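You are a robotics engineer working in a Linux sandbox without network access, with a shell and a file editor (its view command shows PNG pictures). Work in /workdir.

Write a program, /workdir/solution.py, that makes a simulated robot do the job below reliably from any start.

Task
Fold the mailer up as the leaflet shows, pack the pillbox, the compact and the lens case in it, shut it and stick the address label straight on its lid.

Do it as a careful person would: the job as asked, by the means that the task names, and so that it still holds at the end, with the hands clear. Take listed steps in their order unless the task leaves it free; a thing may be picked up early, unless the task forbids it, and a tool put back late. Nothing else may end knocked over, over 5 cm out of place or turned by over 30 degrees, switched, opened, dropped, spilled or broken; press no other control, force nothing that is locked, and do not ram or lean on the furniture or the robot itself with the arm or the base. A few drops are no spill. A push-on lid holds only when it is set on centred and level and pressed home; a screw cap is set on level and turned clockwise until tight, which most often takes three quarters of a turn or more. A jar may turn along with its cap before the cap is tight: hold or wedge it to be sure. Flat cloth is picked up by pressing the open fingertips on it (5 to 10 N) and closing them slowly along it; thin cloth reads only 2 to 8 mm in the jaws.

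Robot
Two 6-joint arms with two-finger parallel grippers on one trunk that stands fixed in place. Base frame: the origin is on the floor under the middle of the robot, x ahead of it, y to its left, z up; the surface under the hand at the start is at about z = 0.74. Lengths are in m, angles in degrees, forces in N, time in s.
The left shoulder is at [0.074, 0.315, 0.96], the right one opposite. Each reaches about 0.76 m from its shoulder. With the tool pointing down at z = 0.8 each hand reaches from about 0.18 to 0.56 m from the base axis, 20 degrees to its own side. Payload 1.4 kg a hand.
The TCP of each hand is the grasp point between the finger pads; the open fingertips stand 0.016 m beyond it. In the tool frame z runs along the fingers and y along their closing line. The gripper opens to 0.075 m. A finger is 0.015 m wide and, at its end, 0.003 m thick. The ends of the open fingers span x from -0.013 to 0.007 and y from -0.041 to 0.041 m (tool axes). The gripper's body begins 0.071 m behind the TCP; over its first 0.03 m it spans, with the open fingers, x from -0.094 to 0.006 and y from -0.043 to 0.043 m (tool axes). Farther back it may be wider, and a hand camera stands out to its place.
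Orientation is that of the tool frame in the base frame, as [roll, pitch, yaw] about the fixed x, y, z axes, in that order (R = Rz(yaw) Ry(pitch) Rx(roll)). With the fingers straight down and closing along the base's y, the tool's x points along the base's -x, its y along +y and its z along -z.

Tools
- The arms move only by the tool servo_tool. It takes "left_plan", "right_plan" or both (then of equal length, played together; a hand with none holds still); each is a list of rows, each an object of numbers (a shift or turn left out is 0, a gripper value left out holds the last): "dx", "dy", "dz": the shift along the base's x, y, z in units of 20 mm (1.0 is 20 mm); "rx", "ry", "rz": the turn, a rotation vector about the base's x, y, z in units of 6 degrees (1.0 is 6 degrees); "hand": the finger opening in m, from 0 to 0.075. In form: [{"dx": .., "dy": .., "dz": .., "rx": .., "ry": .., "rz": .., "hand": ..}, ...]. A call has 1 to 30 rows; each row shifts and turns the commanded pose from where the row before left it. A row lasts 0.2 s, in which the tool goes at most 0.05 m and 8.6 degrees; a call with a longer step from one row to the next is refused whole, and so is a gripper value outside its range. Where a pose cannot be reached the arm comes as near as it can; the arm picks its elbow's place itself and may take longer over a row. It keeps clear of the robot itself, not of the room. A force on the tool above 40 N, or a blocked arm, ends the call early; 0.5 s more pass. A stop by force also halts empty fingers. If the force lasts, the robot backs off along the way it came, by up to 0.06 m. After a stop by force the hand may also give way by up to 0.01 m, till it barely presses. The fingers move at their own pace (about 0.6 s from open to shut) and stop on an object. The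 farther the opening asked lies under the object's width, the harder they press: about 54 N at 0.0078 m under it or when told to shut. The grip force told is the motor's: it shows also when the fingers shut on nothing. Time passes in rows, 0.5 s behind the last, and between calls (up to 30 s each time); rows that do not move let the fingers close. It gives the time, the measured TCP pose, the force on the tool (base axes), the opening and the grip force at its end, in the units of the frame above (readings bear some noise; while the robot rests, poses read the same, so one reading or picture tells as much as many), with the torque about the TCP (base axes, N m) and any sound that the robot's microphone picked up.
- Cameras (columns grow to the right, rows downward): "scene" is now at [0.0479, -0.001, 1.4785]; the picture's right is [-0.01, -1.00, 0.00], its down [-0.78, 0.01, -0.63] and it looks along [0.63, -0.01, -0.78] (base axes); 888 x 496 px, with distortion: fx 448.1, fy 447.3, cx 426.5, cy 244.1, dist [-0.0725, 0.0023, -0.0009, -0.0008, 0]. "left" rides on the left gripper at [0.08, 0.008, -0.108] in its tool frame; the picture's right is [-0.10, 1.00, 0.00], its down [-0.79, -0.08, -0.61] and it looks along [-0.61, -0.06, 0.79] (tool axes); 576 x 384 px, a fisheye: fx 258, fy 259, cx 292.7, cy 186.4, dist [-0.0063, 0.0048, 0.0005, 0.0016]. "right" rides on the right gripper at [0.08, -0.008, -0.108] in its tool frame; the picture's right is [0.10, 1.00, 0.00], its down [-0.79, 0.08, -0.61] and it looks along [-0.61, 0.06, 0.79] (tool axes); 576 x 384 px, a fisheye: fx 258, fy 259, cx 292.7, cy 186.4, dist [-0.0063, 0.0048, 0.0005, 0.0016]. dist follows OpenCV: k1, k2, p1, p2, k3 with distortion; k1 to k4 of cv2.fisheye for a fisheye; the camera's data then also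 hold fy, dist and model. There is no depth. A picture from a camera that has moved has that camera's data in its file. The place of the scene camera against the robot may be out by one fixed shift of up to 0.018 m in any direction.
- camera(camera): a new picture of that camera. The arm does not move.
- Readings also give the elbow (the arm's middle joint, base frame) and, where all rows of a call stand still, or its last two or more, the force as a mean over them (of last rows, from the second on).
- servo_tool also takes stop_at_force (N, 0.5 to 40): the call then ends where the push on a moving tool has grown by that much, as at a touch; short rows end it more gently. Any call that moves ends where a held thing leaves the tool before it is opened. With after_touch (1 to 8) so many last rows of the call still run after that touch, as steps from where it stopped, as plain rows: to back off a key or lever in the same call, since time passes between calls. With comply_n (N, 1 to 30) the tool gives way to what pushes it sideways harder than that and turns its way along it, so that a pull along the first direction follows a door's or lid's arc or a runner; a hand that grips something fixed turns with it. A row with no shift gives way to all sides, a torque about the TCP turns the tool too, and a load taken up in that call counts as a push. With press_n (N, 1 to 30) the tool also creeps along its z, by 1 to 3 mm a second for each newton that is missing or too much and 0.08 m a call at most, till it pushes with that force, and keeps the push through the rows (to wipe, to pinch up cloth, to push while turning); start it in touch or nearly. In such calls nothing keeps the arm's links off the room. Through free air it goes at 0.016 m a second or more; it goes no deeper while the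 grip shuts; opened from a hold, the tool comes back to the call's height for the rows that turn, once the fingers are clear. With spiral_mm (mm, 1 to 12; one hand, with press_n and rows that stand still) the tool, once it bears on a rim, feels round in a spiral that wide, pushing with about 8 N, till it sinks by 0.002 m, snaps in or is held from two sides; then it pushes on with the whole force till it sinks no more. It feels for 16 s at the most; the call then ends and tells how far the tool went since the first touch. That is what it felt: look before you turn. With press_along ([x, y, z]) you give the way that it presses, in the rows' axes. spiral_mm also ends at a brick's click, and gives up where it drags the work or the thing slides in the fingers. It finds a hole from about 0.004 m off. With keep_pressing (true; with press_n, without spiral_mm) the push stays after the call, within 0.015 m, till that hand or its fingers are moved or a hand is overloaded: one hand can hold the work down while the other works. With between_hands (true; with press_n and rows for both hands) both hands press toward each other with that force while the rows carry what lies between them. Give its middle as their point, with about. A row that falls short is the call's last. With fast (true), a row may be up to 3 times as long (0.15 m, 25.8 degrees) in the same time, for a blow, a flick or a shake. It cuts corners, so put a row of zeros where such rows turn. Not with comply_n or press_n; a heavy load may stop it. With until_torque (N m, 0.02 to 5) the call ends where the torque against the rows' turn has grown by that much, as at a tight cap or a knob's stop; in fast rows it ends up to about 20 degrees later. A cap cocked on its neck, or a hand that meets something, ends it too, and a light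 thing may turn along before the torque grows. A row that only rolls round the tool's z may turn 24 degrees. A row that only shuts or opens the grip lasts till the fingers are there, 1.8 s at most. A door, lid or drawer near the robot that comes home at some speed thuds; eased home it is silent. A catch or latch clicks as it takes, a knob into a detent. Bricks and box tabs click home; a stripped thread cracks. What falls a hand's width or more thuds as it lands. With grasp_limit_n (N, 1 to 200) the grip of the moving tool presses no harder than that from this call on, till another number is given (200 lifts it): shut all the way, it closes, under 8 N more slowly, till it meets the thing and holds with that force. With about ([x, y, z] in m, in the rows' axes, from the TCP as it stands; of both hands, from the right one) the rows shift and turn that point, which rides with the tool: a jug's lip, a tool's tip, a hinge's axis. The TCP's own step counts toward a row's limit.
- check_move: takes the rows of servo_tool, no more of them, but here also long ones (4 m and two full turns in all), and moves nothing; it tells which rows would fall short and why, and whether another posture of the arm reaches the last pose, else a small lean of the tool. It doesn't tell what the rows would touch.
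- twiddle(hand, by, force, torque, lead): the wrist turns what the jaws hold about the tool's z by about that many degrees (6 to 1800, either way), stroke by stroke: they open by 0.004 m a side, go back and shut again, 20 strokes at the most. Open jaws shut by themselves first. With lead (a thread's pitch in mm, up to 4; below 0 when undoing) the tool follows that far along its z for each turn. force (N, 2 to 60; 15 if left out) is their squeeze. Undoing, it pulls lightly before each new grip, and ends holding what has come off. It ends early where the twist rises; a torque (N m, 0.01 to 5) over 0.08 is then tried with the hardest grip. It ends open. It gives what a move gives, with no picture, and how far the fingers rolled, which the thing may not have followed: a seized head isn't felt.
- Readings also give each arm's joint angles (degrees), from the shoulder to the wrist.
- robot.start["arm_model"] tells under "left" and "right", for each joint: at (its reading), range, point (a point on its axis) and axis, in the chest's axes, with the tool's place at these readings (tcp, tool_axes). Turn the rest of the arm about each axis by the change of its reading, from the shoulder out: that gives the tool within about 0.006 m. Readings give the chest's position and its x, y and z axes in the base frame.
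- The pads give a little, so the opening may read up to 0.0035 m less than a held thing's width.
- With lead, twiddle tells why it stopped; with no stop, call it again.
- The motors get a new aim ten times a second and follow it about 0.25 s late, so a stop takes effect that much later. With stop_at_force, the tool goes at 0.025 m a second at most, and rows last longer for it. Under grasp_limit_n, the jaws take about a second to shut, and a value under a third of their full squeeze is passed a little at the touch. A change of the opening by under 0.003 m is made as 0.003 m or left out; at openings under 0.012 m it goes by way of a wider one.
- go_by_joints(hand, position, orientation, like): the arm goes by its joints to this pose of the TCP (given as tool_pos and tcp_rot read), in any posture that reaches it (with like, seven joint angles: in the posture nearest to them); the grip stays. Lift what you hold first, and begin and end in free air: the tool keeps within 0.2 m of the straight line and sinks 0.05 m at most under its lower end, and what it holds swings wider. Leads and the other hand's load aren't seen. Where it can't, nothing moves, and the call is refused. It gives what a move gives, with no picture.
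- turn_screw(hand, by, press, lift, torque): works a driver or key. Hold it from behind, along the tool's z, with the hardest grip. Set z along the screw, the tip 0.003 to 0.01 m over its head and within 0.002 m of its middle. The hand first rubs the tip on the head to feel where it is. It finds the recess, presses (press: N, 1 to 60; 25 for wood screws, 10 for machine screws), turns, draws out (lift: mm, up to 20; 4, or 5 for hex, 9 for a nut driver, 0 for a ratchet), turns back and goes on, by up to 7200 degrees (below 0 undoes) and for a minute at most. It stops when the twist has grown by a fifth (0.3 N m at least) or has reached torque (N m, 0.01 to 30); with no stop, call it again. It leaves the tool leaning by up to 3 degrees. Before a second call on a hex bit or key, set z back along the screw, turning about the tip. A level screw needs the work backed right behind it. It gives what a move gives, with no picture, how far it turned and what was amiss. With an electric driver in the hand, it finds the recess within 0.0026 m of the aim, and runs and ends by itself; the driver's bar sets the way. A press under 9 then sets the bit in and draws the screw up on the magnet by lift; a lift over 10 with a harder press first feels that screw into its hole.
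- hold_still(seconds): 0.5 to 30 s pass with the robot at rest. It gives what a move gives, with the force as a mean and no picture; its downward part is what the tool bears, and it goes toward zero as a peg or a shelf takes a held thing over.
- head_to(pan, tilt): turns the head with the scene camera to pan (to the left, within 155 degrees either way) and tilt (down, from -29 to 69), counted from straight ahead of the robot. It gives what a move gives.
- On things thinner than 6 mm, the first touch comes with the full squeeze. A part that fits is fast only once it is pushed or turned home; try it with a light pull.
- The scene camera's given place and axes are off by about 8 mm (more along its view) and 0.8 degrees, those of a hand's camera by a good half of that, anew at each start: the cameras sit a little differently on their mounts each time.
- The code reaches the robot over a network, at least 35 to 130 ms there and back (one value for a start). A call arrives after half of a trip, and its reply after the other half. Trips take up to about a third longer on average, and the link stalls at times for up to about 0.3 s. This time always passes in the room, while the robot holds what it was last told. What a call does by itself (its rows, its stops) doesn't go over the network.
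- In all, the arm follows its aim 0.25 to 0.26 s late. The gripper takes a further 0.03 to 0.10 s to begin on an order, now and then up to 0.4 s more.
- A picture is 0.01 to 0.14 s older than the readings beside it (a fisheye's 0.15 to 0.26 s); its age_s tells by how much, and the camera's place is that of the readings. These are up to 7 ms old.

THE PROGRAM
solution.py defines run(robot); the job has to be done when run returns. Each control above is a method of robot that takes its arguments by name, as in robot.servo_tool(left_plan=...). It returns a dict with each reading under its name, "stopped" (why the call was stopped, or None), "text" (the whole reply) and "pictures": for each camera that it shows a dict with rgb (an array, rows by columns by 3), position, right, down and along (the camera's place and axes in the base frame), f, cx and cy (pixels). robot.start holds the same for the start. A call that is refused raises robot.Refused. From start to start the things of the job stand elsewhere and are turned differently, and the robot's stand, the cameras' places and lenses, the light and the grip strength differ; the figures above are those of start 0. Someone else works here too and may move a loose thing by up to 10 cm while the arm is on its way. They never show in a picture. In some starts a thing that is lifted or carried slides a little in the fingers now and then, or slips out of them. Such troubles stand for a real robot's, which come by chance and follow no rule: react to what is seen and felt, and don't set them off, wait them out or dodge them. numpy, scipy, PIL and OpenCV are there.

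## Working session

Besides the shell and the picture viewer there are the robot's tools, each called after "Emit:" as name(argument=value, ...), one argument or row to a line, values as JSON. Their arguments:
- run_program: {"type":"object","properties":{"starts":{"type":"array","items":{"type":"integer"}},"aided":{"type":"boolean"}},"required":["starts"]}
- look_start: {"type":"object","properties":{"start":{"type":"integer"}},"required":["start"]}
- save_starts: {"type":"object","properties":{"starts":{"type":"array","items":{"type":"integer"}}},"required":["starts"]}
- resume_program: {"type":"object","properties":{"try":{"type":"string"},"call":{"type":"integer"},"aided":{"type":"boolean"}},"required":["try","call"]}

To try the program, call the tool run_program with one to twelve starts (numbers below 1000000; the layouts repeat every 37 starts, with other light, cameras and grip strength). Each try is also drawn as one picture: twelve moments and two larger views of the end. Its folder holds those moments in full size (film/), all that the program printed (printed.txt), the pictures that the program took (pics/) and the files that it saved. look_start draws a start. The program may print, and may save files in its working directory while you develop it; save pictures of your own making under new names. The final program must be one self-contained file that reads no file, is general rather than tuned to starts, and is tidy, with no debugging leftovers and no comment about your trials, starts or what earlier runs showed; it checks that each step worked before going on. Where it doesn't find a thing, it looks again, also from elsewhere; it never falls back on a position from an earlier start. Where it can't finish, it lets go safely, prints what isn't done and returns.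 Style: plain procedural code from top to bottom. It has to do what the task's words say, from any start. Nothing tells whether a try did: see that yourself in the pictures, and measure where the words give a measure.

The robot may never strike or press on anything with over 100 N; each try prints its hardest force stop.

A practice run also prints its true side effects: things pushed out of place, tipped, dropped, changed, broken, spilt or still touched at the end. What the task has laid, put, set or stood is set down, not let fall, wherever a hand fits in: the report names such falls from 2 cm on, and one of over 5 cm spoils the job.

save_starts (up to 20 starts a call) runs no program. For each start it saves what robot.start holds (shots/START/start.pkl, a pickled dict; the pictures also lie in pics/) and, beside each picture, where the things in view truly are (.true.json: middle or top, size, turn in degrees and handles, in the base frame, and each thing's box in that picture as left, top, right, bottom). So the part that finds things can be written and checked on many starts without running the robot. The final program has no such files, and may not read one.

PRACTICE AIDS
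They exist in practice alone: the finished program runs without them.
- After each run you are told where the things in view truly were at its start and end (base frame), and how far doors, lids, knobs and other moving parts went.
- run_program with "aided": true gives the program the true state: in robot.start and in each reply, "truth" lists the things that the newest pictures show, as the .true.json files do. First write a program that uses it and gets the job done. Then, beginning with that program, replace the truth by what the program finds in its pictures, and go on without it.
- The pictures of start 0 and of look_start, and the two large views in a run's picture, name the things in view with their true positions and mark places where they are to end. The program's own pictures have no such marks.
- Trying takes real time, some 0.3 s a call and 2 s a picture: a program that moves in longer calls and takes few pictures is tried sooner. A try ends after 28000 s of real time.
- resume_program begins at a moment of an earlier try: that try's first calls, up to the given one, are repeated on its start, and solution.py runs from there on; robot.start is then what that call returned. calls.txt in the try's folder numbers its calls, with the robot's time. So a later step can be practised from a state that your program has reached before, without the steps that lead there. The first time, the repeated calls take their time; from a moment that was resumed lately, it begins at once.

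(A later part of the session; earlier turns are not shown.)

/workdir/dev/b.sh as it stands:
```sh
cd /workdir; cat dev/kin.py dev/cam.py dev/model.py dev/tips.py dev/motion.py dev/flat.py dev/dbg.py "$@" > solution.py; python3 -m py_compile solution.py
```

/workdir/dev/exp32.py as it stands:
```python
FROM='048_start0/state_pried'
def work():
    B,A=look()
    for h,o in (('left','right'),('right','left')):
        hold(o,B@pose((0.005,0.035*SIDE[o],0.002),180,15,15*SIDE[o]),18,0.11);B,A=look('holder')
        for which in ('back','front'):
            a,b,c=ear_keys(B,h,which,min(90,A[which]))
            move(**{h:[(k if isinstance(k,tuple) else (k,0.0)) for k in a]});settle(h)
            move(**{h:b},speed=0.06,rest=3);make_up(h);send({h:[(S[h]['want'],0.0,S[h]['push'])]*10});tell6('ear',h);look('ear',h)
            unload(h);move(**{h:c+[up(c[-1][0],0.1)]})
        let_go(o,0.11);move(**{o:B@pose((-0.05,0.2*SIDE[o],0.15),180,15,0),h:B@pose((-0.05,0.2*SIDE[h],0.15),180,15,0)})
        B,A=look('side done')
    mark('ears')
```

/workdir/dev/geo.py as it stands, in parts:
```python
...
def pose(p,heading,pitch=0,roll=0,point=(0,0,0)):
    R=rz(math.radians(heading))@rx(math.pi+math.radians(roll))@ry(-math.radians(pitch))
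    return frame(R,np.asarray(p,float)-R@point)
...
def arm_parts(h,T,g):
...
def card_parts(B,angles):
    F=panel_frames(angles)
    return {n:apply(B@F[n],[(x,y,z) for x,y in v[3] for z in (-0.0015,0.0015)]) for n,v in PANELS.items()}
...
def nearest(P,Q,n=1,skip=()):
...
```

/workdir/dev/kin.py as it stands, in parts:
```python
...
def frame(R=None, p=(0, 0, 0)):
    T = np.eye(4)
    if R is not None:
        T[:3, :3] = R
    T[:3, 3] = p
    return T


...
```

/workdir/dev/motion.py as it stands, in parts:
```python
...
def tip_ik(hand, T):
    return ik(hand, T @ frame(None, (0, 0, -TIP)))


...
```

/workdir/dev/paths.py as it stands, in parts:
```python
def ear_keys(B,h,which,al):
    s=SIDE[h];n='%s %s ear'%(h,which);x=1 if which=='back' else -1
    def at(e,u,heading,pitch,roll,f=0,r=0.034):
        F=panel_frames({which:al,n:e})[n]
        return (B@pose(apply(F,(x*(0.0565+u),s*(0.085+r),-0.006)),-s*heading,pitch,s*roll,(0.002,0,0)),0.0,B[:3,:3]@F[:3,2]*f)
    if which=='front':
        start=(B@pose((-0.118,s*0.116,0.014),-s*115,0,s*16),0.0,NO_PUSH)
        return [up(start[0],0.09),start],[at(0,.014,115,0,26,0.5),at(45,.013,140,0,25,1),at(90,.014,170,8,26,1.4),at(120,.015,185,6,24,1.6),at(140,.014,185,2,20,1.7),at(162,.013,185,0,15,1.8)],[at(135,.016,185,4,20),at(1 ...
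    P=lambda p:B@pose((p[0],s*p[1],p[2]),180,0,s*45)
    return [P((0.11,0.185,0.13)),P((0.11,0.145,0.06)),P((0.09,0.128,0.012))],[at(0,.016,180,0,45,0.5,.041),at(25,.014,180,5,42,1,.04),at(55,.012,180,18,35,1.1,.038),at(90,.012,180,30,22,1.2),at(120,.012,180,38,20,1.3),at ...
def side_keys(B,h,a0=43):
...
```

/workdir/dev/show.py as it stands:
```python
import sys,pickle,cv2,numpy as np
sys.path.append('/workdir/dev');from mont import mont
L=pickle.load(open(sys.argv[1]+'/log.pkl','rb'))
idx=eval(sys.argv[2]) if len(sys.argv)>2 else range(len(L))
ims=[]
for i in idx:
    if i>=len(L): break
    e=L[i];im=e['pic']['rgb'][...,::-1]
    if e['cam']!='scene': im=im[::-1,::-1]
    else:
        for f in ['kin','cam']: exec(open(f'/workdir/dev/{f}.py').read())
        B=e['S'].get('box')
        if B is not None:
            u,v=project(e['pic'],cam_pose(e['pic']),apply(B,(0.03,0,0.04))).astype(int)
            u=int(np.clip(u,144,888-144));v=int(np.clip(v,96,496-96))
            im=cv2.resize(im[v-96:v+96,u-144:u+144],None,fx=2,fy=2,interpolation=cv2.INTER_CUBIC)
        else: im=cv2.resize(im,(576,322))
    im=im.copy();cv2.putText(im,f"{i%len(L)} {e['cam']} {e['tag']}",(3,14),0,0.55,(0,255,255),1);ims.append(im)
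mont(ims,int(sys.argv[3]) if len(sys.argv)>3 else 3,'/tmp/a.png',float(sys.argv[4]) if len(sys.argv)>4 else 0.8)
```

```bash
cd /workdir; cat dev/kin.py dev/cam.py dev/model.py dev/tips.py dev/flat.py
```

```text
import math
import re
import numpy as np
import cv2
from scipy.spatial.transform import Rotation as Rot

TABLE = 0.74
SIDE = {'left': 1.0, 'right': -1.0}
Q_LOW = np.radians([-148, -88, 2, -88, -88, -118])
Q_HIGH = np.radians([148, 118, 175, 88, 88, 118])


def rx(a):
    c, s = math.cos(a), math.sin(a)
    return np.array([[1, 0, 0], [0, c, -s], [0, s, c]])


def ry(a):
    c, s = math.cos(a), math.sin(a)
    return np.array([[c, 0, s], [0, 1, 0], [-s, 0, c]])


def rz(a):
    c, s = math.cos(a), math.sin(a)
    return np.array([[c, -s, 0], [s, c, 0], [0, 0, 1]])


def frame(R=None, p=(0, 0, 0)):
    T = np.eye(4)
    if R is not None:
        T[:3, :3] = R
    T[:3, 3] = p
    return T


def inv(T):
    return frame(T[:3, :3].T, -T[:3, :3].T @ T[:3, 3])


def apply(T, pts):
    return np.asarray(pts, float) @ T[:3, :3].T + T[:3, 3]


def rotvec(R):
    return cv2.Rodrigues(np.ascontiguousarray(R))[0].ravel()


def rotmat(v):
    return cv2.Rodrigues(np.asarray(v, float).reshape(3, 1))[0]


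def unit(v):
    v = np.asarray(v, float)
    return v / np.linalg.norm(v)


def links(hand, q):
    """Frames of the six joints and of the TCP."""
    out = []
    T = frame(None, (0.06, 0.3 * SIDE[hand], 0.96))
    steps = ((rz, (0, 0, 0)), (ry, (0.02, 0, 0)), (ry, (0, 0, 0.264)), (ry, (-0.06, 0, 0.245)),
             (rx, (0, 0, 0.074)), (rz, (0, 0, 0)))
    for (turn, shift), a in zip(steps, q):
        T = T @ frame(turn(a), shift)
        out.append(T)
    out.append(T @ frame(None, (0.044, 0, 0.1663)))
    return out


def fk(hand, q):
    return links(hand, q)[-1]


def ik(hand, T):
    """Joint angles for a TCP pose, and the margin (rad) to the nearest limit; below 0 if out of reach."""
    R = T[:3, :3]
    w = T[:3, 3] - R @ (0.044, 0, 0.1663) - (0.06, 0.3 * SIDE[hand], 0.96)
    q1 = math.atan2(w[1], w[0])
    M = rz(-q1) @ R
    q5 = math.asin(max(-1.0, min(1.0, -M[1, 2])))
    pitch = math.atan2(M[0, 2], M[2, 2])
    if pitch < -0.5:
        pitch += 2 * math.pi
    q6 = math.atan2(M[1, 0], M[1, 1])
    r = math.hypot(w[0], w[1]) - 0.02 - 0.074 * math.sin(pitch)
    z = w[2] - 0.074 * math.cos(pitch)
    a, b, bend = 0.264, math.hypot(0.06, 0.245), math.atan2(0.06, 0.245)
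    c = (r * r + z * z - a * a - b * b) / (2 * a * b)
    e = math.acos(max(-1.0, min(1.0, c)))
    q2 = math.atan2(r, z) - math.atan2(b * math.sin(e), a + b * math.cos(e))
    q3 = e + bend
    q = np.array([q1, q2, q3, pitch - q2 - q3, q5, q6])
    margin = min(np.min(q - Q_LOW), np.min(Q_HIGH - q), e - 0.2 if c < 1 else -0.2 - 3 * (c - 1))
    return q, margin


def read_pose(reply, hand):
    R = Rot.from_euler('xyz', reply[hand + '_tcp_rot'], degrees=True).as_matrix()
    return frame(R, reply[hand + '_tool_pos'])


def read_joints(reply, hand):
    a = reply[hand + '_joint angles']
    s = -SIDE[hand]
    return np.radians([s * a[0], a[1], a[3], a[4], s * (a[5] - 90), s * a[6]])


def blend(A, B, s):
    R = rotmat(rotvec(B[:3, :3] @ A[:3, :3].T) * s) @ A[:3, :3]
    return frame(R, A[:3, 3] + s * (B[:3, 3] - A[:3, 3]))


def row_between(A, B):
    d = (B[:3, 3] - A[:3, 3]) / 0.02
    w = np.degrees(rotvec(B[:3, :3] @ A[:3, :3].T)) / 6
    return dict(zip(('dx', 'dy', 'dz', 'rx', 'ry', 'rz'), map(float, np.r_[d, w])))


def tool(p, z, x):
    """TCP pose with its z along z and its x as near to x as can be."""
    z = unit(z)
    x = unit(np.asarray(x, float) - z * np.dot(x, z))
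    return frame(np.c_[x, np.cross(z, x), z], p)


def cam_pose(pic):
    R = np.array([pic['right'], pic['down'], pic['along']], float).T
    u, _, vt = np.linalg.svd(R)
    return frame(u @ vt, pic['position'])


def lens(pic, P):
    """Pixels of points that are given in the camera's axes."""
    P = np.asarray(P, float)
    k = pic['dist']
    if pic['model'] == 'fisheye':
        r = np.hypot(P[..., 0], P[..., 1]) + 1e-9
        t = np.arctan2(r, P[..., 2])
        t2 = t * t
        d = t * (1 + t2 * (k[0] + t2 * (k[1] + t2 * (k[2] + t2 * k[3])))) / r
        x, y = P[..., 0] * d, P[..., 1] * d
    else:
        z = np.maximum(P[..., 2], 1e-3)
        a, b = P[..., 0] / z, P[..., 1] / z
        r2 = np.minimum(a * a + b * b, 3.0)
        d = 1 + r2 * (k[0] + r2 * (k[1] + r2 * k[4]))
        x = a * d + 2 * k[2] * a * b + k[3] * (r2 + 2 * a * a)
        y = b * d + k[2] * (r2 + 2 * b * b) + 2 * k[3] * a * b
    return np.stack([pic['f'] * x + pic['cx'], pic['fy'] * y + pic['cy']], -1)


def project(pic, C, pts):
    return lens(pic, apply(inv(C), pts))


def rays(pic, uv):
    """Unit directions, in the camera's axes, of pixels."""
    K = np.array([[pic['f'], 0, pic['cx']], [0, pic['fy'], pic['cy']], [0, 0, 1]])
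    uv = np.asarray(uv, float).reshape(-1, 1, 2)
    D = np.asarray(pic['dist'], float)
    if pic['model'] == 'fisheye':
        xy = cv2.fisheye.undistortPoints(uv, K, D)
    else:
        xy = cv2.undistortPoints(uv, K, D)
    d = np.c_[xy.reshape(-1, 2), np.ones(len(xy))]
    return d / np.linalg.norm(d, axis=1, keepdims=True)


def on_plane(pic, C, uv, z):
    d = rays(pic, uv) @ C[:3, :3].T
    return C[:3, 3] + d * ((z - C[2, 3]) / d[:, 2:])


def sample(img, uv):
    uv = np.asarray(uv, np.float32)
    return cv2.remap(img, uv[..., 0], uv[..., 1], cv2.INTER_LINEAR, borderMode=cv2.BORDER_CONSTANT)


# The mailer's own axes: origin in the middle of its floor, x toward the lid, y to the left, z up.
CARD = 0.003


def mirrored(half):
    return half + [(x, -y) for x, y in half[::-1] if y]


def make_panels():
    """Name -> (parent, point on the crease, direction from the crease into the panel, outline)."""
    notch = [(-0.1195 + 0.011 * math.sin(a), 0.011 * math.cos(a)) for a in np.radians([0, 30, 60, 90])]
    notch[-1] = (notch[-1][0], 0)
    corner = [(0.268 + 0.02 * math.sin(a), 0.054 + 0.02 * math.cos(a)) for a in np.radians([0, 30, 60, 90])]
    P = {'floor': (None, (0, 0), (1, 0), mirrored([(-0.0565, 0.088), (0.0565, 0.088)])),
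         'front': ('floor', (-0.0565, 0), (-1, 0), mirrored([(-0.0565, 0.085), (-0.1195, 0.085)] + notch)),
         'back': ('floor', (0.0565, 0), (1, 0), mirrored([(0.0565, 0.085), (0.1195, 0.085)])),
         'lid': ('back', (0.1195, 0), (1, 0), mirrored([(0.1195, 0.077), (0.229, 0.077)])),
         'tuck': ('lid', (0.229, 0), (1, 0), mirrored([(0.229, 0.074)] + corner))}
    ear = [(0.060, 0.085), (0.060, 0.136), (0.063, 0.140), (0.1035, 0.140), (0.116, 0.113), (0.1175, 0.085)]
    wing = [(0.122, 0.077), (0.128, 0.097), (0.143, 0.1145), (0.171, 0.133), (0.205, 0.133), (0.223, 0.077)]
    for name, s in SIDE.items():
        def put(part, parent, y, outline):
            P[name + ' ' + part] = (parent, (0, s * y), (0, s), [(a, s * b) for a, b in outline])
        put('front ear', 'front', 0.085, [(-x, y) for x, y in ear])
        put('back ear', 'back', 0.085, ear)
        put('wing', 'lid', 0.077, wing)
        put('outer', 'floor', 0.088, [(-0.058, 0.088), (-0.058, 0.1513), (0.058, 0.1513), (0.058, 0.088)])
        put('top', name + ' outer', 0.1513, [(-0.054, 0.1513), (-0.054, 0.158), (0.054, 0.158), (0.054, 0.1513)])
        put('inner', name + ' top', 0.158, [(-0.054, 0.158), (-0.052, 0.2215), (0.052, 0.2215), (0.054, 0.158)])
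    return P


PANELS = make_panels()


def panel_frames(angles):
    """For each panel, the map from the flat blank to the folded one; angles in degrees."""
    F = {}
    for name, (parent, point, out, _) in PANELS.items():
        if parent is None:
            F[name] = np.eye(4)
            continue
        R = rotmat(np.array([out[1], -out[0], 0.0]) * math.radians(angles.get(name, 0.0)))
        p = np.array([point[0], point[1], 0.0])
        F[name] = F[parent] @ frame(R, p - R @ p)
    return F


def inside(outline, xy):
    """Which of the points lie in the polygon."""
    a = np.asarray(outline)
    b = np.roll(a, -1, 0)
    x, y = xy[..., 0, None], xy[..., 1, None]
    cross = (a[:, 1] > y) != (b[:, 1] > y)
    at = a[:, 0] + (y - a[:, 1]) * (b[:, 0] - a[:, 0]) / (b[:, 1] - a[:, 1] + 1e-12)
    return (cross & (x < at)).sum(-1) % 2 == 1


def make_rim(step=0.004):
    """Points along the blank's cut edges: panel, place and outward normal."""
    names, pts, normals = [], [], []
    for name, (_, _, _, outline) in PANELS.items():
        a = np.array(outline)
        for p, q in zip(a, np.roll(a, -1, 0)):
            n = max(1, int(round(np.linalg.norm(q - p) / step)))
            out = unit([q[1] - p[1], p[0] - q[0]])
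            if inside(a, (p + q) / 2 + out * 0.0005):
                out = -out
            for t in (np.arange(n) + 0.5) / n:
                x = p + t * (q - p)
                if not any(inside(v[3], x + out * 0.0005) for v in PANELS.values()):
                    names.append(name), pts.append([*x, 0]), normals.append([*out, 0])
    return np.array(names), np.array(pts), np.array(normals)


RIM_PANEL, RIM, RIM_OUT = make_rim()


def find_tips(pic):
    """Pixels of the two open fingertips in a hand picture, or None."""
    grey = cv2.GaussianBlur(pic['rgb'].astype(np.float32).mean(2), (0, 0), 0.6)
    found = []
    for x0, x1 in ((185, 275), (315, 405)):
        part = cv2.resize(grey[120:225, x0:x1], None, fx=4, fy=4, interpolation=cv2.INTER_CUBIC)
        dark, light = np.percentile(part[-60:], 10), np.percentile(part, 70)
        _, label = cv2.connectedComponents((part < dark + 0.35 * (light - dark)).astype(np.uint8))
        finger = label == np.bincount(label[-1], minlength=2)[1:].argmax() + 1
        ys, xs = np.nonzero(finger)
        if len(ys) < 4000 or ys.min() < 24:
            return None
        y, x = ys.min(), int(xs[ys <= ys.min() + 3].mean())
        a, b = max(x - 40, 0), x + 40
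        light = np.median(part[y - 20:y - 8, a:b])
        dark = np.percentile(part[y + 20:y + 50, a:b], 8)
        ys, xs = np.nonzero(part[y - 12:y + 40, a:b] < (light + dark) / 2)
        if light < 1.6 * dark or not len(ys):
            return None
        top = ys.min()
        if not 20 < np.ptp(xs[(ys > top + 14) & (ys <= top + 24)]) < 46:
            return None
        u = xs[ys <= top + 16].mean() + a
        found.append(((u + 0.5) / 4 - 0.5 + x0, (top + y - 12) / 4 - 0.5 + 120))
    return np.array(found)


OPEN_RIM = np.array([not any(inside(v[3], (p + n * 0.006)[:2]) for v in PANELS.values()) for p, n in zip(RIM, RIM_OUT)])


def nudge(x):
    return frame(rotmat(x[3:6]), x[:3])


def fit_blank(pic, X, reaches=(24, 18, 14, 10, 8, 6, 4, 3)):
    """Refine X, the flat blank's pose in the camera's axes, on its outline. Also gives the number of points that fit."""
    pts, out = RIM[OPEN_RIM] + (0, 0, CARD / 2), RIM_OUT[OPEN_RIM]
    rgb = cv2.GaussianBlur(pic['rgb'].astype(np.float32), (0, 0), 0.7)
    blue = np.log(rgb[..., 2] + 8)
    for reach in reaches:
        P = apply(X, pts)
        uv = lens(pic, P)
        along = lens(pic, apply(X, pts + np.cross(out, (0, 0, 0.001)))) - uv
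        across = np.c_[along[:, 1], -along[:, 0]] / (np.linalg.norm(along, axis=1, keepdims=True) + 1e-9)
        across *= np.sign((across * (lens(pic, apply(X, pts + out * 0.001)) - uv)).sum(1))[:, None]
        s = np.arange(-reach - 2, reach + 2.01, 0.5)
        line = uv[:, None] + across[:, None] * s[None, :, None]
        level, red = sample(blue, line), sample(rgb[..., 0], line)
        drop = level[:, :-4] - level[:, 4:]
        drop[np.minimum(red[:, 4:], red[:, :-4]) < 0.42 * np.percentile(red[:, 0], 70)] = 0
        k = np.clip(drop.argmax(1), 1, drop.shape[1] - 2)
        a, b, c = (drop[np.arange(len(k)), k + d] for d in (-1, 0, 1))
        target = uv + across * (s[2:-2][k] + 0.5 * np.clip((a - c) / (2 * (a - 2 * b + c) - 1e-9), -1, 1))[:, None]
        seen = (b > 0.1) & (a > 0) & (c > 0) & (P[:, 2] > 0.02)
        scale = max(0.5, reach / 6)
        for _ in range(4):
            P = apply(X, pts)
            uv = lens(pic, P)
            miss = ((target - uv) * across).sum(1)
            J = np.stack([((lens(pic, apply(nudge(e), P)) - uv) * across).sum(1) for e in np.eye(6) * 1e-4], 1) / 1e-4
            w = seen / (scale ** 2 + miss ** 2)
            info = J.T @ (J * w[:, None])
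            X = nudge(np.linalg.solve(info + np.diag([1e4] * 3 + [400] * 3), J.T @ (w * miss))) @ X
    good = seen & (np.abs(miss) < 1.2)
    return X, int(good.sum()), good.sum() / max(seen.sum(), 1), info


def calibrate(views, tips, box):
    """Joint offsets, joint play and camera mounts from views of the flat blank. Gives the blank's pose."""
    from scipy.optimize import least_squares
    ends = np.array([(0.0055, -0.0396, TIP), (0.0055, 0.0396, TIP)])

    def unpack(p):
        parts = {hand: p[3 + 18 * i:21 + 18 * i] for i, hand in enumerate(SIDE)}
        return box @ frame(rz(p[2]), (p[0], p[1], 0)), parts

    def misses(p):
        B, parts = unpack(p)
        out = [p[:3] / (0.02, 0.02, 0.05)]
        for hand, x in parts.items():
            eye = S[hand]['eye'] @ nudge(x[12:])
            out += [x[:6] / 0.025, (x[6:12] - PLAY) / 0.002, x[12:] / ([0.005] * 3 + [0.008] * 3)]
            if hand in tips:
                out.append((project(tips[hand][0], eye, ends) - tips[hand][1]).ravel() / 0.4)
            for view in views:
                if view['hand'] == hand:
                    T = to_tip(fk(hand, view['q'] + x[:6] - x[6:12] * view['way']))
                    D = inv(T) @ to_tip(B @ inv(view['X']) @ inv(eye))
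                    out += [D[:3, 3] / 0.0008, rotvec(D[:3, :3]) / 0.005]
        return np.concatenate(out)

    fit = least_squares(misses, np.zeros(39), loss='soft_l1', f_scale=2.0, x_scale=0.01, max_nfev=25)
    B, parts = unpack(fit.x)
    for hand, x in parts.items():
        H = S[hand]
        H['want'] = H['want'] + x[:6] - H['offset']
        H.update(offset=x[:6], play=x[6:12], eye=H['eye'] @ nudge(x[12:]))
        note(hand, 'offset', np.degrees(x[:6]), 'play', np.degrees(x[6:12]) * 10, 'eye', x[12:15] * 1000, np.degrees(x[15:]))
    note('calibration rms', np.sqrt(np.mean(fit.fun ** 2)), B[:3, 3] * 1000)
    return B
```

```bash
cd /workdir; cat dev/exp26.py dev/exp30.py dev/exp31.py dev/exp18.py dev/exp15.py; cat dev/geo.py; cat dev/l.sh dev/last.sh; ls runs | tail -5
```

```text
FROM='041_start0/state_wiped'
def work():
    B,A=look()
    h,o='right','left'
    a,b=raise_keys(B,h,A['right inner'])
    move(**{h:[(k,0.0) for k in a]});settle(h)
    move(**{h:b[:-3]},speed=0.05,rest=2);tell6('side',h);look('side',h)
    for k in b[-3:]:
        move(**{h:k},speed=0.04,rest=2);tell6('side',h);look('side',h)
    look('raised')
    mark('raised')
    for i,r in ((100,0.035),(120,0.036),(140,0.036)):
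        move(**{h:vee(B,h,90,10,i,2.5,r,0.036,fo=2.5)},speed=0.04,rest=2);tell6('vee',h);look('vee',h)
    unload(h)
    squeeze(h,200,3);tell6('pinched',h);look('pinched',h);look('pinched',o)
    mark('pinched')
    move(**{h:[(None,None,(0,0,-15))]},rest=3);tell6('pushed',h);look('pushed',h)
    unload(h);move(**{h:[(None,None)]},rest=3);move(**{h:[(None,0.025)]},rest=3);look('open',h)
FROM='045_start0/state_pressed'
def work():
    B,A=look()
    h,o='right','left';s=-1
    def at(X,z,pitch,g=None,f=0):
        T=B@pose((X,s*0.0845,z),180,pitch,0);F=np.array((0,0,-f))
        return (T,g,np.r_[F,np.cross(T[:3,:3]@(0.006,0,-0.071),F)])
    def show(tag,c=h):
        snap(c,tag);t={x['name'][7:]:x.get('now') for x in LOG[-1]['truth']}
        note('>>',tag,'z %.1f'%((inv(B)@where(h))[2,3]*1000),S['reply'][h+'_ft_force'],S['reply'][h+'_gripper_width'],S['reply'][h+'_grip_force'],[t.get(k) for k in ('right outer wall','right wall top','right inner wall','front wall','back wall')])
    def ear(which,al,f,g=0.0):
        x=1 if which=='back' else -1;n='left %s ear'%which
        F=panel_frames({which:al,n:90})[n];p=apply(F,(x*0.082,0.12,0))
        return (B@pose(p,180,32+x*(al-88),0,(0.002,0,-0.003)),g,B[:3,:3]@unit((-0.6*x,0,-1))*f)
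    move(**{h:at(0.028,0.02,46,None,10)},speed=0.02,rest=2)
    relax(o,0.03)
    for which,al in (('back',83.6),('front',81.7)):
        B,A=look('before');move(left=ear(which,al,0,0.03),speed=0.05);settle(o);squeeze(o,200,3);snap(o,'grip');tell6('grip',o)
        if S['reply']['left_gripper_width']<0.001: return
        move(left=[ear(which,88,10),ear(which,92,20)],speed=0.02,rest=4);tell6(which,o);show(which)
        move(left=ear(which,90,0),speed=0.05,rest=2);relax(o,0.03)
    move(left=up(wanted(o),0.1));B,A=look();show('free');show('free','scene')
    mark('upright')
    move(**{h:[at(0.028,0.02,46,None,16)]},speed=0.02,rest=3)
    send({h:[(S[h]['want'],0.0115,S[h]['push'])]*4},grasp_limit_n=200);show('loose')
    for f in (22,28):
        move(**{h:at(0.028,0.02,46,0.0115,f)},speed=0.02,rest=4);show('press %d'%f)
    squeeze(h,200,4);show('pinch')
    mark('pressed')
    move(**{h:at(0.028,0.02,46,None,0)},speed=0.02,rest=3);relax(h,0.016)
    move(**{h:at(0.028,0.03,46)},speed=0.03);move(**{h:[(None,0.04)]},rest=3);show('open');show('open','scene')
FROM='032_start0/state_walls'
def work():
    h='right';B,A=look()
    hold('left',B@pose((0.028,0.055,0.002),90,32,0),20);B,A=look('holder')
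    def push(al,f,z=0,r=0.042):
        F=wall(al);t=math.radians(min(180-al,max(22,165-al)))
        return (up(B@pose(apply(F,(-0.0565-r,-0.04,-0.002)),270,36,0,(0.005,0.015,0)),z),0.03,B[:3,:3]@(f*math.sin(t),0,-f*math.cos(t)))
    move(right=[push(72,0,z=0.06),push(72,0)]);settle(h)
    move(right=[push(90,1),push(110,3),push(130,5),push(142,8)],speed=0.05);tell6('push',h);look('push')
    for k in ((150,13),(158,17),(164,19)):
        move(right=push(*k),speed=0.03,rest=6);tell6('push',h);note(S['reply']['right_ft_force']);look('push')
    wait(4);look('dwelt')
    unload(h);move(right=[push(a,0) for a in (150,120,95,85)]);move(right=up(wanted(h),0.06));let_go('left');park('left','right');B,A=look('free')
    mark('over')
    for h,s in (('right',-1),('left',1)):
        ratchet(h,B@frame(rz(-s*math.pi/2),(0,s*0.158,0)),180+90*s,25,0.0635)
        park(h);B,A=look('pried')
    mark('pried')
FROM='028_start0/state_held'
def work():
    h='right';B=S['box']
    B2=frame(None,(0.365,0,0.7415))
    unload(h)
    move(right=[key(B,0,75),key(B2,0,75)],speed=0.08);settle(h);B,A=look('moved')
    hold('left',B@pose((0.092,0.05,0.002),80,42,0))
    move(right=[key(B,*k) for k in ((5,72,1,0),(20,58,2,-0.1),(40,42,2.7,-0.15),(60,28,3,-0.17),(74,20,3.2,-0.17))],speed=0.07,rest=4);tell6('lift',h)
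    look('lift')
    unload(h);move(right=[key(B,55,35,1.5,-0.1),key(B,36,50,0,0,2)],speed=0.08)
    let_go('left',0.02);hold('left',B@pose((0.243,0.055,0.002),110,40,0),15,0.02);B1,A=look('hold2')
    for k in ((55,40,2,-0.08,4),(76,22,3.2,-0.15,5),(100,-6,4,-0.2,5),(120,-26,4.2,-0.22,4),(143,-46,4.5,-0.22,4)):
        carry(h,[key(B,*k)],tries=2*(k[0]>130),tag='lift %d'%k[0])
    look('top');wait(6);look('dwelt')
    unload(h)
    move(right=[key(B,120,-26,2,-0.15,3),key(B,100,-6,1,-0.1,2),key(B,80,18,0,-0.05,1)],speed=0.08);look('back at 80')
    let_go('left',0.02);move(left=[B@pose((0.2,0.25,0.04),110,40,0),B@pose((0.03,0.25,0.12),90,30,0)])
    B2=frame(None,(0.42,0,0.7415))
    move(right=[key(B,50,45),key(B,25,62),key(B,0,85)],speed=0.08);look('down')
    move(right=key(B2,0,85),speed=0.08);settle(h);B,A=look('moved')
    hold('left',B@pose((0.025,0.05,0.002),90,30,0));B,A=look('holder')
    def push(al,f):
        F=wall(al);return (B@pose(apply(F,(-0.0565-0.042,-0.04,-0.002)),270,38,0,(0.005,0.015,0)),0.03,B[:3,:3]@F[:3,2]*f)
    move(right=[push(90,3),push(110,4.5)],speed=0.05)
    carry(h,[push(130,5.5),push(146,6)],tag='push',tries=2);look('push');wait(5);look('dwelt')
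    unload(h);move(right=[push(a,0) for a in (120,95,75)]);move(right=up(wanted(h),0.06));let_go('left');park('left');B,A=look('free')
    mark('walls')
    for h,s in (('right',-1),('left',1)):
        pry(h,B@frame(rz(-s*math.pi/2),(0,s*0.158,0)),180+90*s,25,0.0635)
        unload(h);move(**{h:[(None,0.04)]},rest=2);move(**{h:up(wanted(h),0.08)});park(h);B,A=look('pried')
    mark('pried')
FROM='021_start0/state_drag'
def floor_at(th): return about((0.0565,0,0),ry(np.radians(th)))
def wall(a): return panel_frames({'front':a})['front']
def work():
    B=S['box'];h='right';w=0.075;pitch=38;Y=-0.04
    inner=(0.005,-w/2,0);edge=(0.005,w/2,0)
    x=-0.1195-0.003+w
    f=lambda z,roll,x=x,w=w:B@pose((x,Y,z),270,pitch,roll,(0.005,-w/2,0))
    move(left=frame(None,(-0.1,0.2,0.1))@wanted('left'));park('left')
    move(right=[(f(0.1,2),w),f(0.012,2)]);settle(h)
    move(right=[f(0.002,2)],speed=0.015);tellp('touch',h,edge)
    d=B[:3,0]
    move(right=[(None,None,d*1.5+(0,0,-10)),(None,None,d*3+(0,0,-22))],rest=2);tellp('press',h,edge)
    for stage in range(2):
        squeeze(h,13,1,0.045);tellp('sq',h,edge);snap(h,'sq')
        g=S['reply'][h+'_gripper_width'];xi=(inv(B)@where(h)@(0.005,-g/2,0,1))[0];note('inner at',xi*1000)
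        move(right=[(f(0.002,roll,xi,g),None,d*1+(0,0,-22)) for roll in (-5,-15,-28,-36,-43)],speed=0.06,rest=2);tellp('rolled',h,(0.005,-g/2,0));snap(h,'rolled')
        move(right=[(f(0.002,-43,xi),w,d*1.5+(0,0,-12))],options=dict(grasp_limit_n=200))
        move(right=[f(0.002,roll,xi+0.002) for roll in (-28,-15)]+[(f(0.002,0,xi+0.002),None,d*2+(0,0,-22 if stage==0 else -3))],speed=0.12);tellp('back',h,inner);B1,A=look('back',h)
    B=B1
    mark('pried')
    a=A['front'];D=0.063*math.sin(math.radians(a))-0.002;keys=[]
    for al in np.linspace(a,90,7):
        e=apply(wall(al),(-0.1195,Y,0));t=math.radians(al);g=D/math.tan(t)+0.003/math.sin(t)
        keys.append((B@pose(e+(-0.0015,0,0),270,pitch,0,(0.005,g/2,0))@frame(None,(0,0,0))  ,g if al<89 else 0.0,(0,0,-2.5,*(0.2*B[:3,1]))))
        keys[-1]=(frame(None,(0,0,-D))@keys[-1][0],)+keys[-1][1:]
    move(right=keys,speed=0.05,rest=2);tell6('shut',h);snap(h,'shut')
    B,A=look('held')
    G=inv(wall(A['front']))@inv(B)@where(h);note('grasp',G[:3,3]*1000,np.degrees(rotvec(G[:3,:3]@pose((0,0,0),270,pitch,90)[:3,:3].T)))
    G=pose((G[0,3],G[1,3],0),270,pitch,90)
    def key(B,th,al,f=0,m=0,down=0):
        t=np.radians(th);T=B@floor_at(th)@wall(al)@G
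        F=B[:3,:3]@(f*math.sin(t),0,f*math.cos(t))
        M=B[:3,1]*m+np.cross(apply(B@floor_at(th),(-0.0565,-0.02,0))-apply(T,(0,0,-TIP)),F)
        return (T,None,np.r_[F+(0,0,-down),M])
    B2=frame(None,(0.41,0,0.7415))
    unload(h)
    move(right=[key(B,0,68),key(B2,0,68)],speed=0.08);settle(h);tell6('moved',h);B,A=look('moved')
    G1=inv(wall(A['front']))@inv(B)@where(h);note('grasp',G1[:3,3]*1000)
    S['G']=G
    mark('held')
    hold=lambda z:B@pose((0.092,0.05,z),80,42,0)
    move(left=[(hold(0.08),0.0),hold(0.012)]);settle('left')
    move(left=[hold(0.002),(None,None,(0,0,-18))],speed=0.03);tell6('hold','left')
    for th,al,f,m in ((5,66,1,0),(20,55,2.5,-0.12),(40,40,3.5,-0.19),(60,24,3.8,-0.2),(76,10,4,-0.2)):
        carry(h,[key(B,th,al,f,m)],tries=0,tag='lift %d'%th);look('lift %d %d'%(th,al))
    move(right=key(B,76,10,4,-0.2,6),speed=0.06)
    move(left=[(None,None,NO_PUSH),B@pose((0.10,0.09,0.05),80,42,0),B@pose((0.10,0.28,0.12),100,30,0)]);look('no holder')
    for th,al in ((88,2),(98,-5),(108,-12)):
        carry(h,[key(B,th,al,4,-0.2,6)],tries=2*(th>100),tag='lift %d'%th);look('lift %d %d'%(th,al))
    unload(h)
    move(right=[key(B,88,4),key(B,60,25),key(B,30,50),key(B,0,75)],speed=0.08);tell6('down',h);look('down')
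    carry(h,[key(B,0,a,-2.5,0.22) for a in (85,98,110)],tag='over');look('over')
    unload(h)
    move(right=[key(B,0,88),(None,0.03)],rest=3);look('open')
    move(right=frame(None,(0,0,0.08))@wanted(h));look('end')
    mark('walls')
# dev only: shapes of the hands, clearances, drawing
import pickle,sys
for f in ['kin','cam','model','motion']: exec(open(f'/workdir/dev/{f}.py').read())
from scipy.spatial import ConvexHull,cKDTree
np.set_printoptions(precision=1,suppress=True,linewidth=200)
def pose(p,heading,pitch=0,roll=0,point=(0,0,0)):
    R=rz(math.radians(heading))@rx(math.pi+math.radians(roll))@ry(-math.radians(pitch))
    return frame(R,np.asarray(p,float)-R@point)
def boxv(lo,hi): return np.array([[x,y,z] for x in (lo[0],hi[0]) for y in (lo[1],hi[1]) for z in (lo[2],hi[2])],float)
def cyl(a,b,r,n=10):
    a,b=np.array(a,float),np.array(b,float);d=unit(b-a);u=unit(np.cross(d,(0.3,0.5,0.81)));v=np.cross(d,u)
    c=np.array([u*math.cos(t)+v*math.sin(t) for t in np.arange(n)*2*np.pi/n])*r
    return np.r_[a+c,b+c]
PROFILE=[(-0.003,0),(-0.013,-0.016),(-0.03,-0.036),(-0.052,-0.056),(-0.09,-0.076),(-0.094,-0.087)]
def hand_parts(g):
    P={}
    for s in (1,-1):
        for k,(a,b) in enumerate(zip(PROFILE,PROFILE[1:])):
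            P['f%s%d'%('+' if s>0 else '-',k)]=np.array([(x,s*(g/2+t),z) for xm,z in (a,b) for x in (xm,0.007) for t in (0,min(0.003-0.32*z,0.027))])
    P['rail']=boxv((-0.094,-0.048,-0.116),(0.006,0.048,-0.087))
    P['motor']=cyl((-0.044,0,-0.116),(-0.044,0,-0.16),0.03)
    P['cam']=boxv((0.066,-0.02,-0.142),(0.098,0.02,-0.112))
    P['bar']=cyl((-0.02,0,-0.135),(0.075,0,-0.135),0.008,6)
    return P
def arm_parts(h,T,g):
    q,m=tip_ik(h,T);L=links(h,q)
    P={k:apply(T,v) for k,v in hand_parts(g).items()}
    P['j5']=apply(L[4],cyl((-0.04,0,0),(0.033,0,0),0.031))
    P['m5']=apply(L[3],boxv((-0.092,-0.03,0.035),(-0.035,0.03,0.104)))
    P['l4']=apply(L[3],np.r_[boxv((-0.03,-0.03,-0.02),(0.02,0.03,0.025)),boxv((-0.07,-0.03,0.035),(-0.035,0.03,0.04))])
    P['j4']=apply(L[3],cyl((0,-0.04,0),(0,0.04,0),0.035))
    P['fore']=apply(L[2],cyl((-0.06,0,0.02),(-0.06,0,0.245),0.036))
    P['upper']=apply(L[1],cyl((0,0,0),(0,0,0.264),0.045))
    return P,q,m
def card_parts(B,angles):
    F=panel_frames(angles)
    return {n:apply(B@F[n],[(x,y,z) for x,y in v[3] for z in (-0.0015,0.0015)]) for n,v in PANELS.items()}
def gjk(A,Bv):
    """distance between two convex hulls (0 if they overlap), Frank-Wolfe with exact line search"""
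    v=A.mean(0)-Bv.mean(0);lo=0
    for _ in range(60):
        w=A[np.argmin(A@v)]-Bv[np.argmax(Bv@v)];n=np.linalg.norm(v)
        if n<1e-4: return 0.0
        lo=max(lo,w@v/n)
        if n-lo<4e-4: break
        d=w-v;v=v+d*min(1,-(v@d)/(d@d))
    return (lo+np.linalg.norm(v))/2 if lo>0 else 0.0
def nearest(P,Q,n=1,skip=()):
    out=[]
    sp={k:(v.mean(0),np.linalg.norm(v-v.mean(0),axis=1).max()) for k,v in P.items()}
    sq={k:(v.mean(0),np.linalg.norm(v-v.mean(0),axis=1).max()) for k,v in Q.items()}
    c=sorted((np.linalg.norm(sp[a][0]-sq[b][0])-sp[a][1]-sq[b][1],a,b) for a in P for b in Q if a not in skip and b not in skip)
    for lo,a,b in c:
        if len(out)>=n and lo>out[n-1][0]/1000: break
        out.append((round(float(gjk(P[a],Q[b]))*1000,1),a,b));out.sort()
    return out[:n]
def draw(groups,eye,at,size=(480,360),f=900,tag=''):
    """groups: list of (parts,colour). z-buffer by painter on small triangles."""
    z=unit(np.array(at,float)-eye);x=unit(np.cross(z,(0,0,1)) if abs(z[2])<0.999 else (0,-1,0));R=np.c_[x,np.cross(z,x),z]
    W,Hh=size;img=np.full((Hh,W,3),235,np.uint8);zb=np.full((Hh,W),9.0);yy,xx=np.mgrid[:Hh,:W]
    for parts,col in groups:
        for v in parts.values():
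            c=(v-eye)@R;uv=c[:,:2]/c[:,2:]*f+(W/2,Hh/2);hull=ConvexHull(c)
            for s,e in zip(hull.simplices,hull.equations):
                if e[3]<=0: continue
                t=uv[s];x0,y0=np.clip(np.floor(t.min(0)).astype(int),0,size);x1,y1=np.clip(np.ceil(t.max(0)).astype(int)+1,0,size)
                if x1<=x0 or y1<=y0: continue
                m=np.zeros((y1-y0,x1-x0),np.uint8);cv2.fillConvexPoly(m,np.round((t-(x0,y0))*16).astype(np.int32),1,shift=4)
                d=-e[3]/(e[0]*(xx[y0:y1,x0:x1]-W/2)/f+e[1]*(yy[y0:y1,x0:x1]-Hh/2)/f+e[2]-1e-12)
                k=(m>0)&(d<zb[y0:y1,x0:x1])&(d>c[:,2].min()-0.005)
                zb[y0:y1,x0:x1][k]=d[k];img[y0:y1,x0:x1][k]=np.array(col)*(0.45+0.55*abs(e[:3]@unit((0.3,0.6,0.75))))
    cv2.putText(img,tag,(3,14),0,0.5,(0,0,0),1)
    return img
cd /workdir; R=$(ls -td runs/*/ | head -1); echo $R; cat $R/log.txt | tail -${1:-60} | cut -c1-${2:-170}
grep hold_still $R/calls.txt | tail -4 | tr "\n" ";"
# usage: last.sh firstpic lastpic cols scale  (montage of LOG pictures of the newest run)
cd /workdir; R=$(ls -td runs/*/ | head -1); python3 dev/show.py $R "$@"
045_start0
046_start0
047_start0
048_start0
049_start0
```

View /workdir/start0/pics/000_scene.png

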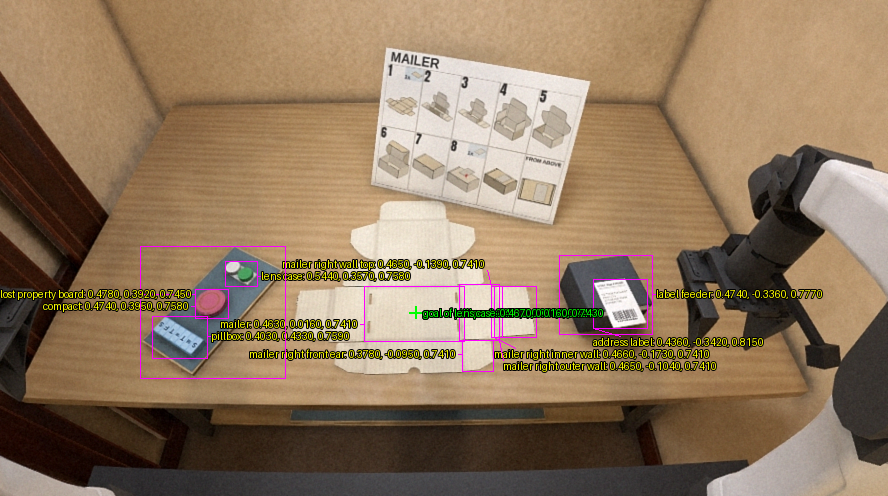

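```bash
cd /workdir; cat > dev/t21.py <<'E'
exec(open('/workdir/dev/geo.py').read())
def up(T,z): return frame(None,(0,0,z))@T
exec(open('/workdir/dev/paths.py').read())
for x in (0.39,0.41,0.43,0.445):
    B=frame(None,(x,0,0.7415))
    for which,al in (('back',67),('front',90)):
        a,b,c=ear_keys(B,'left',which,al)
        print(x,which,[round(np.degrees(tip_ik('left',k[0] if isinstance(k,tuple) else k)[1])) for k in a+b+c])
B=frame(None,(0.43,0,0.7415))
A={'back':67,'front':95,'left inner':50,'right inner':50,'left front ear':-42}
C=card_parts(B,A)
for p,pi,ro in (((0.11,0.185,0.13),0,45),((0.10,0.19,0.12),12,45),((0.10,0.18,0.11),15,42),((0.11,0.145,0.06),0,45),((0.105,0.145,0.06),5,45),((0.09,0.128,0.012),0,45)):
    P,q,m=arm_parts('left',B@pose(p,180,pi,ro),0)
    print(p,pi,ro,np.degrees(q),round(np.degrees(m)),nearest(P,C,2))
E
python3 dev/t21.py; cat runs/049_start0/log.txt | cut -c1-200
```

```text
0.39 back [18, 36, 43, 43, 47, 54, 46, 42, 43, 48, 43, 41, 46]
0.39 front [20, 20, 24, 39, 50, 62, 62, 57, 65, 59, 50]
0.41 back [12, 30, 43, 43, 47, 60, 51, 47, 48, 52, 47, 46, 51]
0.41 front [22, 22, 28, 44, 55, 67, 59, 54, 62, 65, 56]
0.43 back [-15, 15, 32, 43, 47, 60, 56, 52, 52, 57, 52, 50, 56]
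0.43 front [25, 25, 30, 49, 61, 64, 56, 51, 59, 67, 61]
0.445 back [-35, -14, 22, 35, 47, 60, 60, 55, 56, 60, 55, 54, 61]
0.445 front [26, 26, 31, 53, 65, 62, 53, 48, 56, 64, 65]
(0.11, 0.185, 0.13) 0 45 [ 1.5 77.3 13.8 90.5 45.   2.1] -15 [(49.8, 'f-0', 'left wing'), (51.9, 'f+0', 'left wing')]
(0.1, 0.19, 0.12) 12 45 [ 2.7 47.8 72.4 45.6 44.5 -8.1] 42 [(55.0, 'f-0', 'left wing'), (57.0, 'f+0', 'left wing')]
(0.1, 0.18, 0.11) 15 42 [  0.7  44.4  79.9  36.5  40.5 -12.3] 48 [(44.3, 'f-0', 'left wing'), (46.3, 'f+0', 'left wing')]
(0.11, 0.145, 0.06) 0 45 [-2.9 72.2 39.8 65.1 44.9 -4. ] 15 [(28.3, 'f-1', 'left wing'), (28.7, 'f-2', 'left wing')]
(0.105, 0.145, 0.06) 5 45 [-2.7 61.5 60.9 47.9 44.4 -8.8] 36 [(27.1, 'f+0', 'left back ear'), (27.3, 'f-0', 'left back ear')]
(0.09, 0.128, 0.012) 0 45 [-4.9 69.3 57.2 48.7 44.8 -6.9] 32 [(6.7, 'f-1', 'left back ear'), (8.9, 'f-2', 'left back ear')]
475   pic 0 scene  | liw=49 riw=50 lfe=-42 rfe=-42 ([0.428, -0.004, 0.742], -1.0, 0)
486   pic 1 scene holder | fw=95 bw=67 ([0.428, -0.004, 0.741], -1.0, 0)
486 FAILED a place is out of the left hand's reach[ 1.2 74.8 18.6 88.8 45.   3.2][533.7 183.1 871.5]
```

```bash
cd /workdir; python3 - <<'E'
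s=open('dev/paths.py').read()
s=s.replace("P=lambda p:B@pose((p[0],s*p[1],p[2]),180,0,s*45)\n    return [P((0.11,0.185,0.13)),P((0.11,0.145,0.06)),P((0.09,0.128,0.012))]","P=lambda p,pitch:B@pose((p[0],s*p[1],p[2]),180,pitch,s*45)\n    return [P((0.10,0.18,0.11),15),P((0.105,0.145,0.06),7),P((0.09,0.128,0.012),2)]")
open('dev/paths.py','w').write(s)
E
sh dev/b.sh dev/lib.py dev/act.py dev/paths.py dev/exp32.py
```

```text
(no output)
```

Emit:
resume_program(
  try="048_start0",
  call=283,
  aided=true,
)

```text
start 0: the program ran to its end; ended at 585 s after 55 calls; force stops 0; side effects: none; picture: runs/050_start0/film.png
truly, at the start (base frame, m): mailer middle [0.463, 0.016, 0.741], turned -89.0 degrees; pillbox middle [0.403, 0.433, 0.759], turned 62.0 degrees; mailer inside top [0.467, 0.016, 0.743], turned -89.0 degrees; compact middle [0.474, 0.395, 0.758], turned 62.0 degrees; lens case middle [0.544, 0.357, 0.758], turned 62.0 degrees; address label middle [0.436, -0.342, 0.815], turned -82.0 degrees; label feeder middle [0.474, -0.336, 0.777], turned -82.0 degrees; mailer right inner wall middle [0.466, -0.173, 0.741], turned to 0.0 degrees (shut 90.0, open 0.0); mailer right wall top middle [0.465, -0.139, 0.741], turned to 0.0 degrees (shut 90.0, open 0.0); mailer right front ear middle [0.378, -0.095, 0.741], turned to -0.0 degrees (shut 90.0, open 0.0); lost property board middle [0.478, 0.392, 0.745], turned 62.0 degrees; mailer right outer wall middle [0.465, -0.104, 0.741], turned to -0.0 degrees (shut 90.0, open 0.0)
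truly, at the end (base frame, m): mailer middle [0.428, -0.004, 0.741], turned -91.0 degrees; pillbox middle [0.403, 0.433, 0.759], turned 62.0 degrees; mailer inside top [0.432, -0.004, 0.743], turned -91.0 degrees; compact middle [0.474, 0.395, 0.758], turned 62.0 degrees; lens case middle [0.544, 0.357, 0.758], turned 62.0 degrees; address label middle [0.436, -0.342, 0.815], turned -81.0 degrees; mailer left inner wall middle [0.43, 0.174, 0.766], turned to 49.2 degrees (shut 90.0, open 0.0); mailer right inner wall middle [0.425, -0.182, 0.766], turned to 49.4 degrees (shut 90.0, open 0.0); mailer left front ear middle [0.395, 0.079, 0.773], turned to 94.2 degrees (shut 90.0, open 0.0); mailer right front ear middle [0.393, -0.086, 0.773], turned to 94.9 degrees (shut 90.0, open 0.0); mailer left wall top middle [0.43, 0.151, 0.742], turned to 1.3 degrees (shut 90.0, open 0.0); mailer right wall top middle [0.425, -0.159, 0.742], turned to 1.1 degrees (shut 90.0, open 0.0); mailer left outer wall middle [0.43, 0.116, 0.742], turned to 0.0 degrees (shut 90.0, open 0.0); mailer right outer wall middle [0.426, -0.124, 0.742], turned to 0.0 degrees (shut 90.0, open 0.0); mailer left back ear middle [0.478, 0.082, 0.78], turned to 86.1 degrees (shut 90.0, open 0.0); mailer right back ear middle [0.476, -0.09, 0.78], turned to 89.1 degrees (shut 90.0, open 0.0)
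truly, parts that move: mailer right inner wall turns from 90 (shut) to 0 (open) degrees: 0 at the start, 0 to 49.5 on the way, 49.4 at the end; mailer right wall top turns from 90 (shut) to 0 (open) degrees: 0 at the start, 0 to 1.1 on the way, 1.1 at the end; mailer right front ear turns from 90 (shut) to 0 (open) degrees: -0 at the start, -42 to 166.3 on the way, 94.9 at the end; mailer right outer wall turns from 90 (shut) to 0 (open) degrees: -0 at the start, -0 to -0 on the way, 0 at the end; mailer left inner wall turns from 90 (shut) to 0 (open) degrees: 49.3 at the start, 49.2 to 49.3 on the way, 49.2 at the end; mailer left front ear turns from 90 (shut) to 0 (open) degrees: -42.1 at the start, -42.1 to 166.7 on the way, 94.2 at the end; mailer left wall top turns from 90 (shut) to 0 (open) degrees: 1.4 at the start, 1.3 to 1.4 on the way, 1.3 at the end; mailer left outer wall turns from 90 (shut) to 0 (open) degrees: -0 at the start, -0 to -0 on the way, 0 at the end
```

```bash
cd /workdir; sh dev/l.sh 40 200 | sed 's/bias.*g / g /' | grep -v '| *$'; sh dev/last.sh "range(0,9)" 3 0.6
```

```text
runs/050_start0/
475   pic 0 scene  | liw=49 riw=50 lfe=-42 rfe=-42 ([0.428, -0.004, 0.742], -1.0, 0)
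485   pic 1 scene holder | fw=95 bw=67 ([0.428, -0.004, 0.741], -1.0, 0)
503 ear left at [49.2 55.7 19.8] off [1.5 0.8 1.2] rot [-0.3 -0.5  0.4]  g 0.0
503   pic 2 left ear | lbe=160 bw=64
522 ear left at [-42.   54.6  13.4] off [-3.7  0.2  0.4] rot [0.2 0.7 0.1]  g 0.0
522   pic 3 left ear | lfe=164 fw=87 lbe=91
530   pic 4 scene side done | lfe=94 lbe=86
556 ear right at [ 51.5 -54.6  20.3] off [2.9 0.3 1.1] rot [ 0.1 -0.3 -0. ]  g 0.0
556   pic 6 right ear | rbe=162 bw=60
575 ear right at [-42.1 -53.   14.8] off [-3.1  1.4  1. ] rot [-0.1  0.8  0.1]  g 0.0
575   pic 7 right ear | rfe=164 rbe=92
583   pic 8 scene side done | rfe=95 rbe=89
585 MARK ears 584.6
193 298.5 s hold_still;200 309.6 s hold_still;283 475.2 s hold_still;338 584.6 s hold_still;
```

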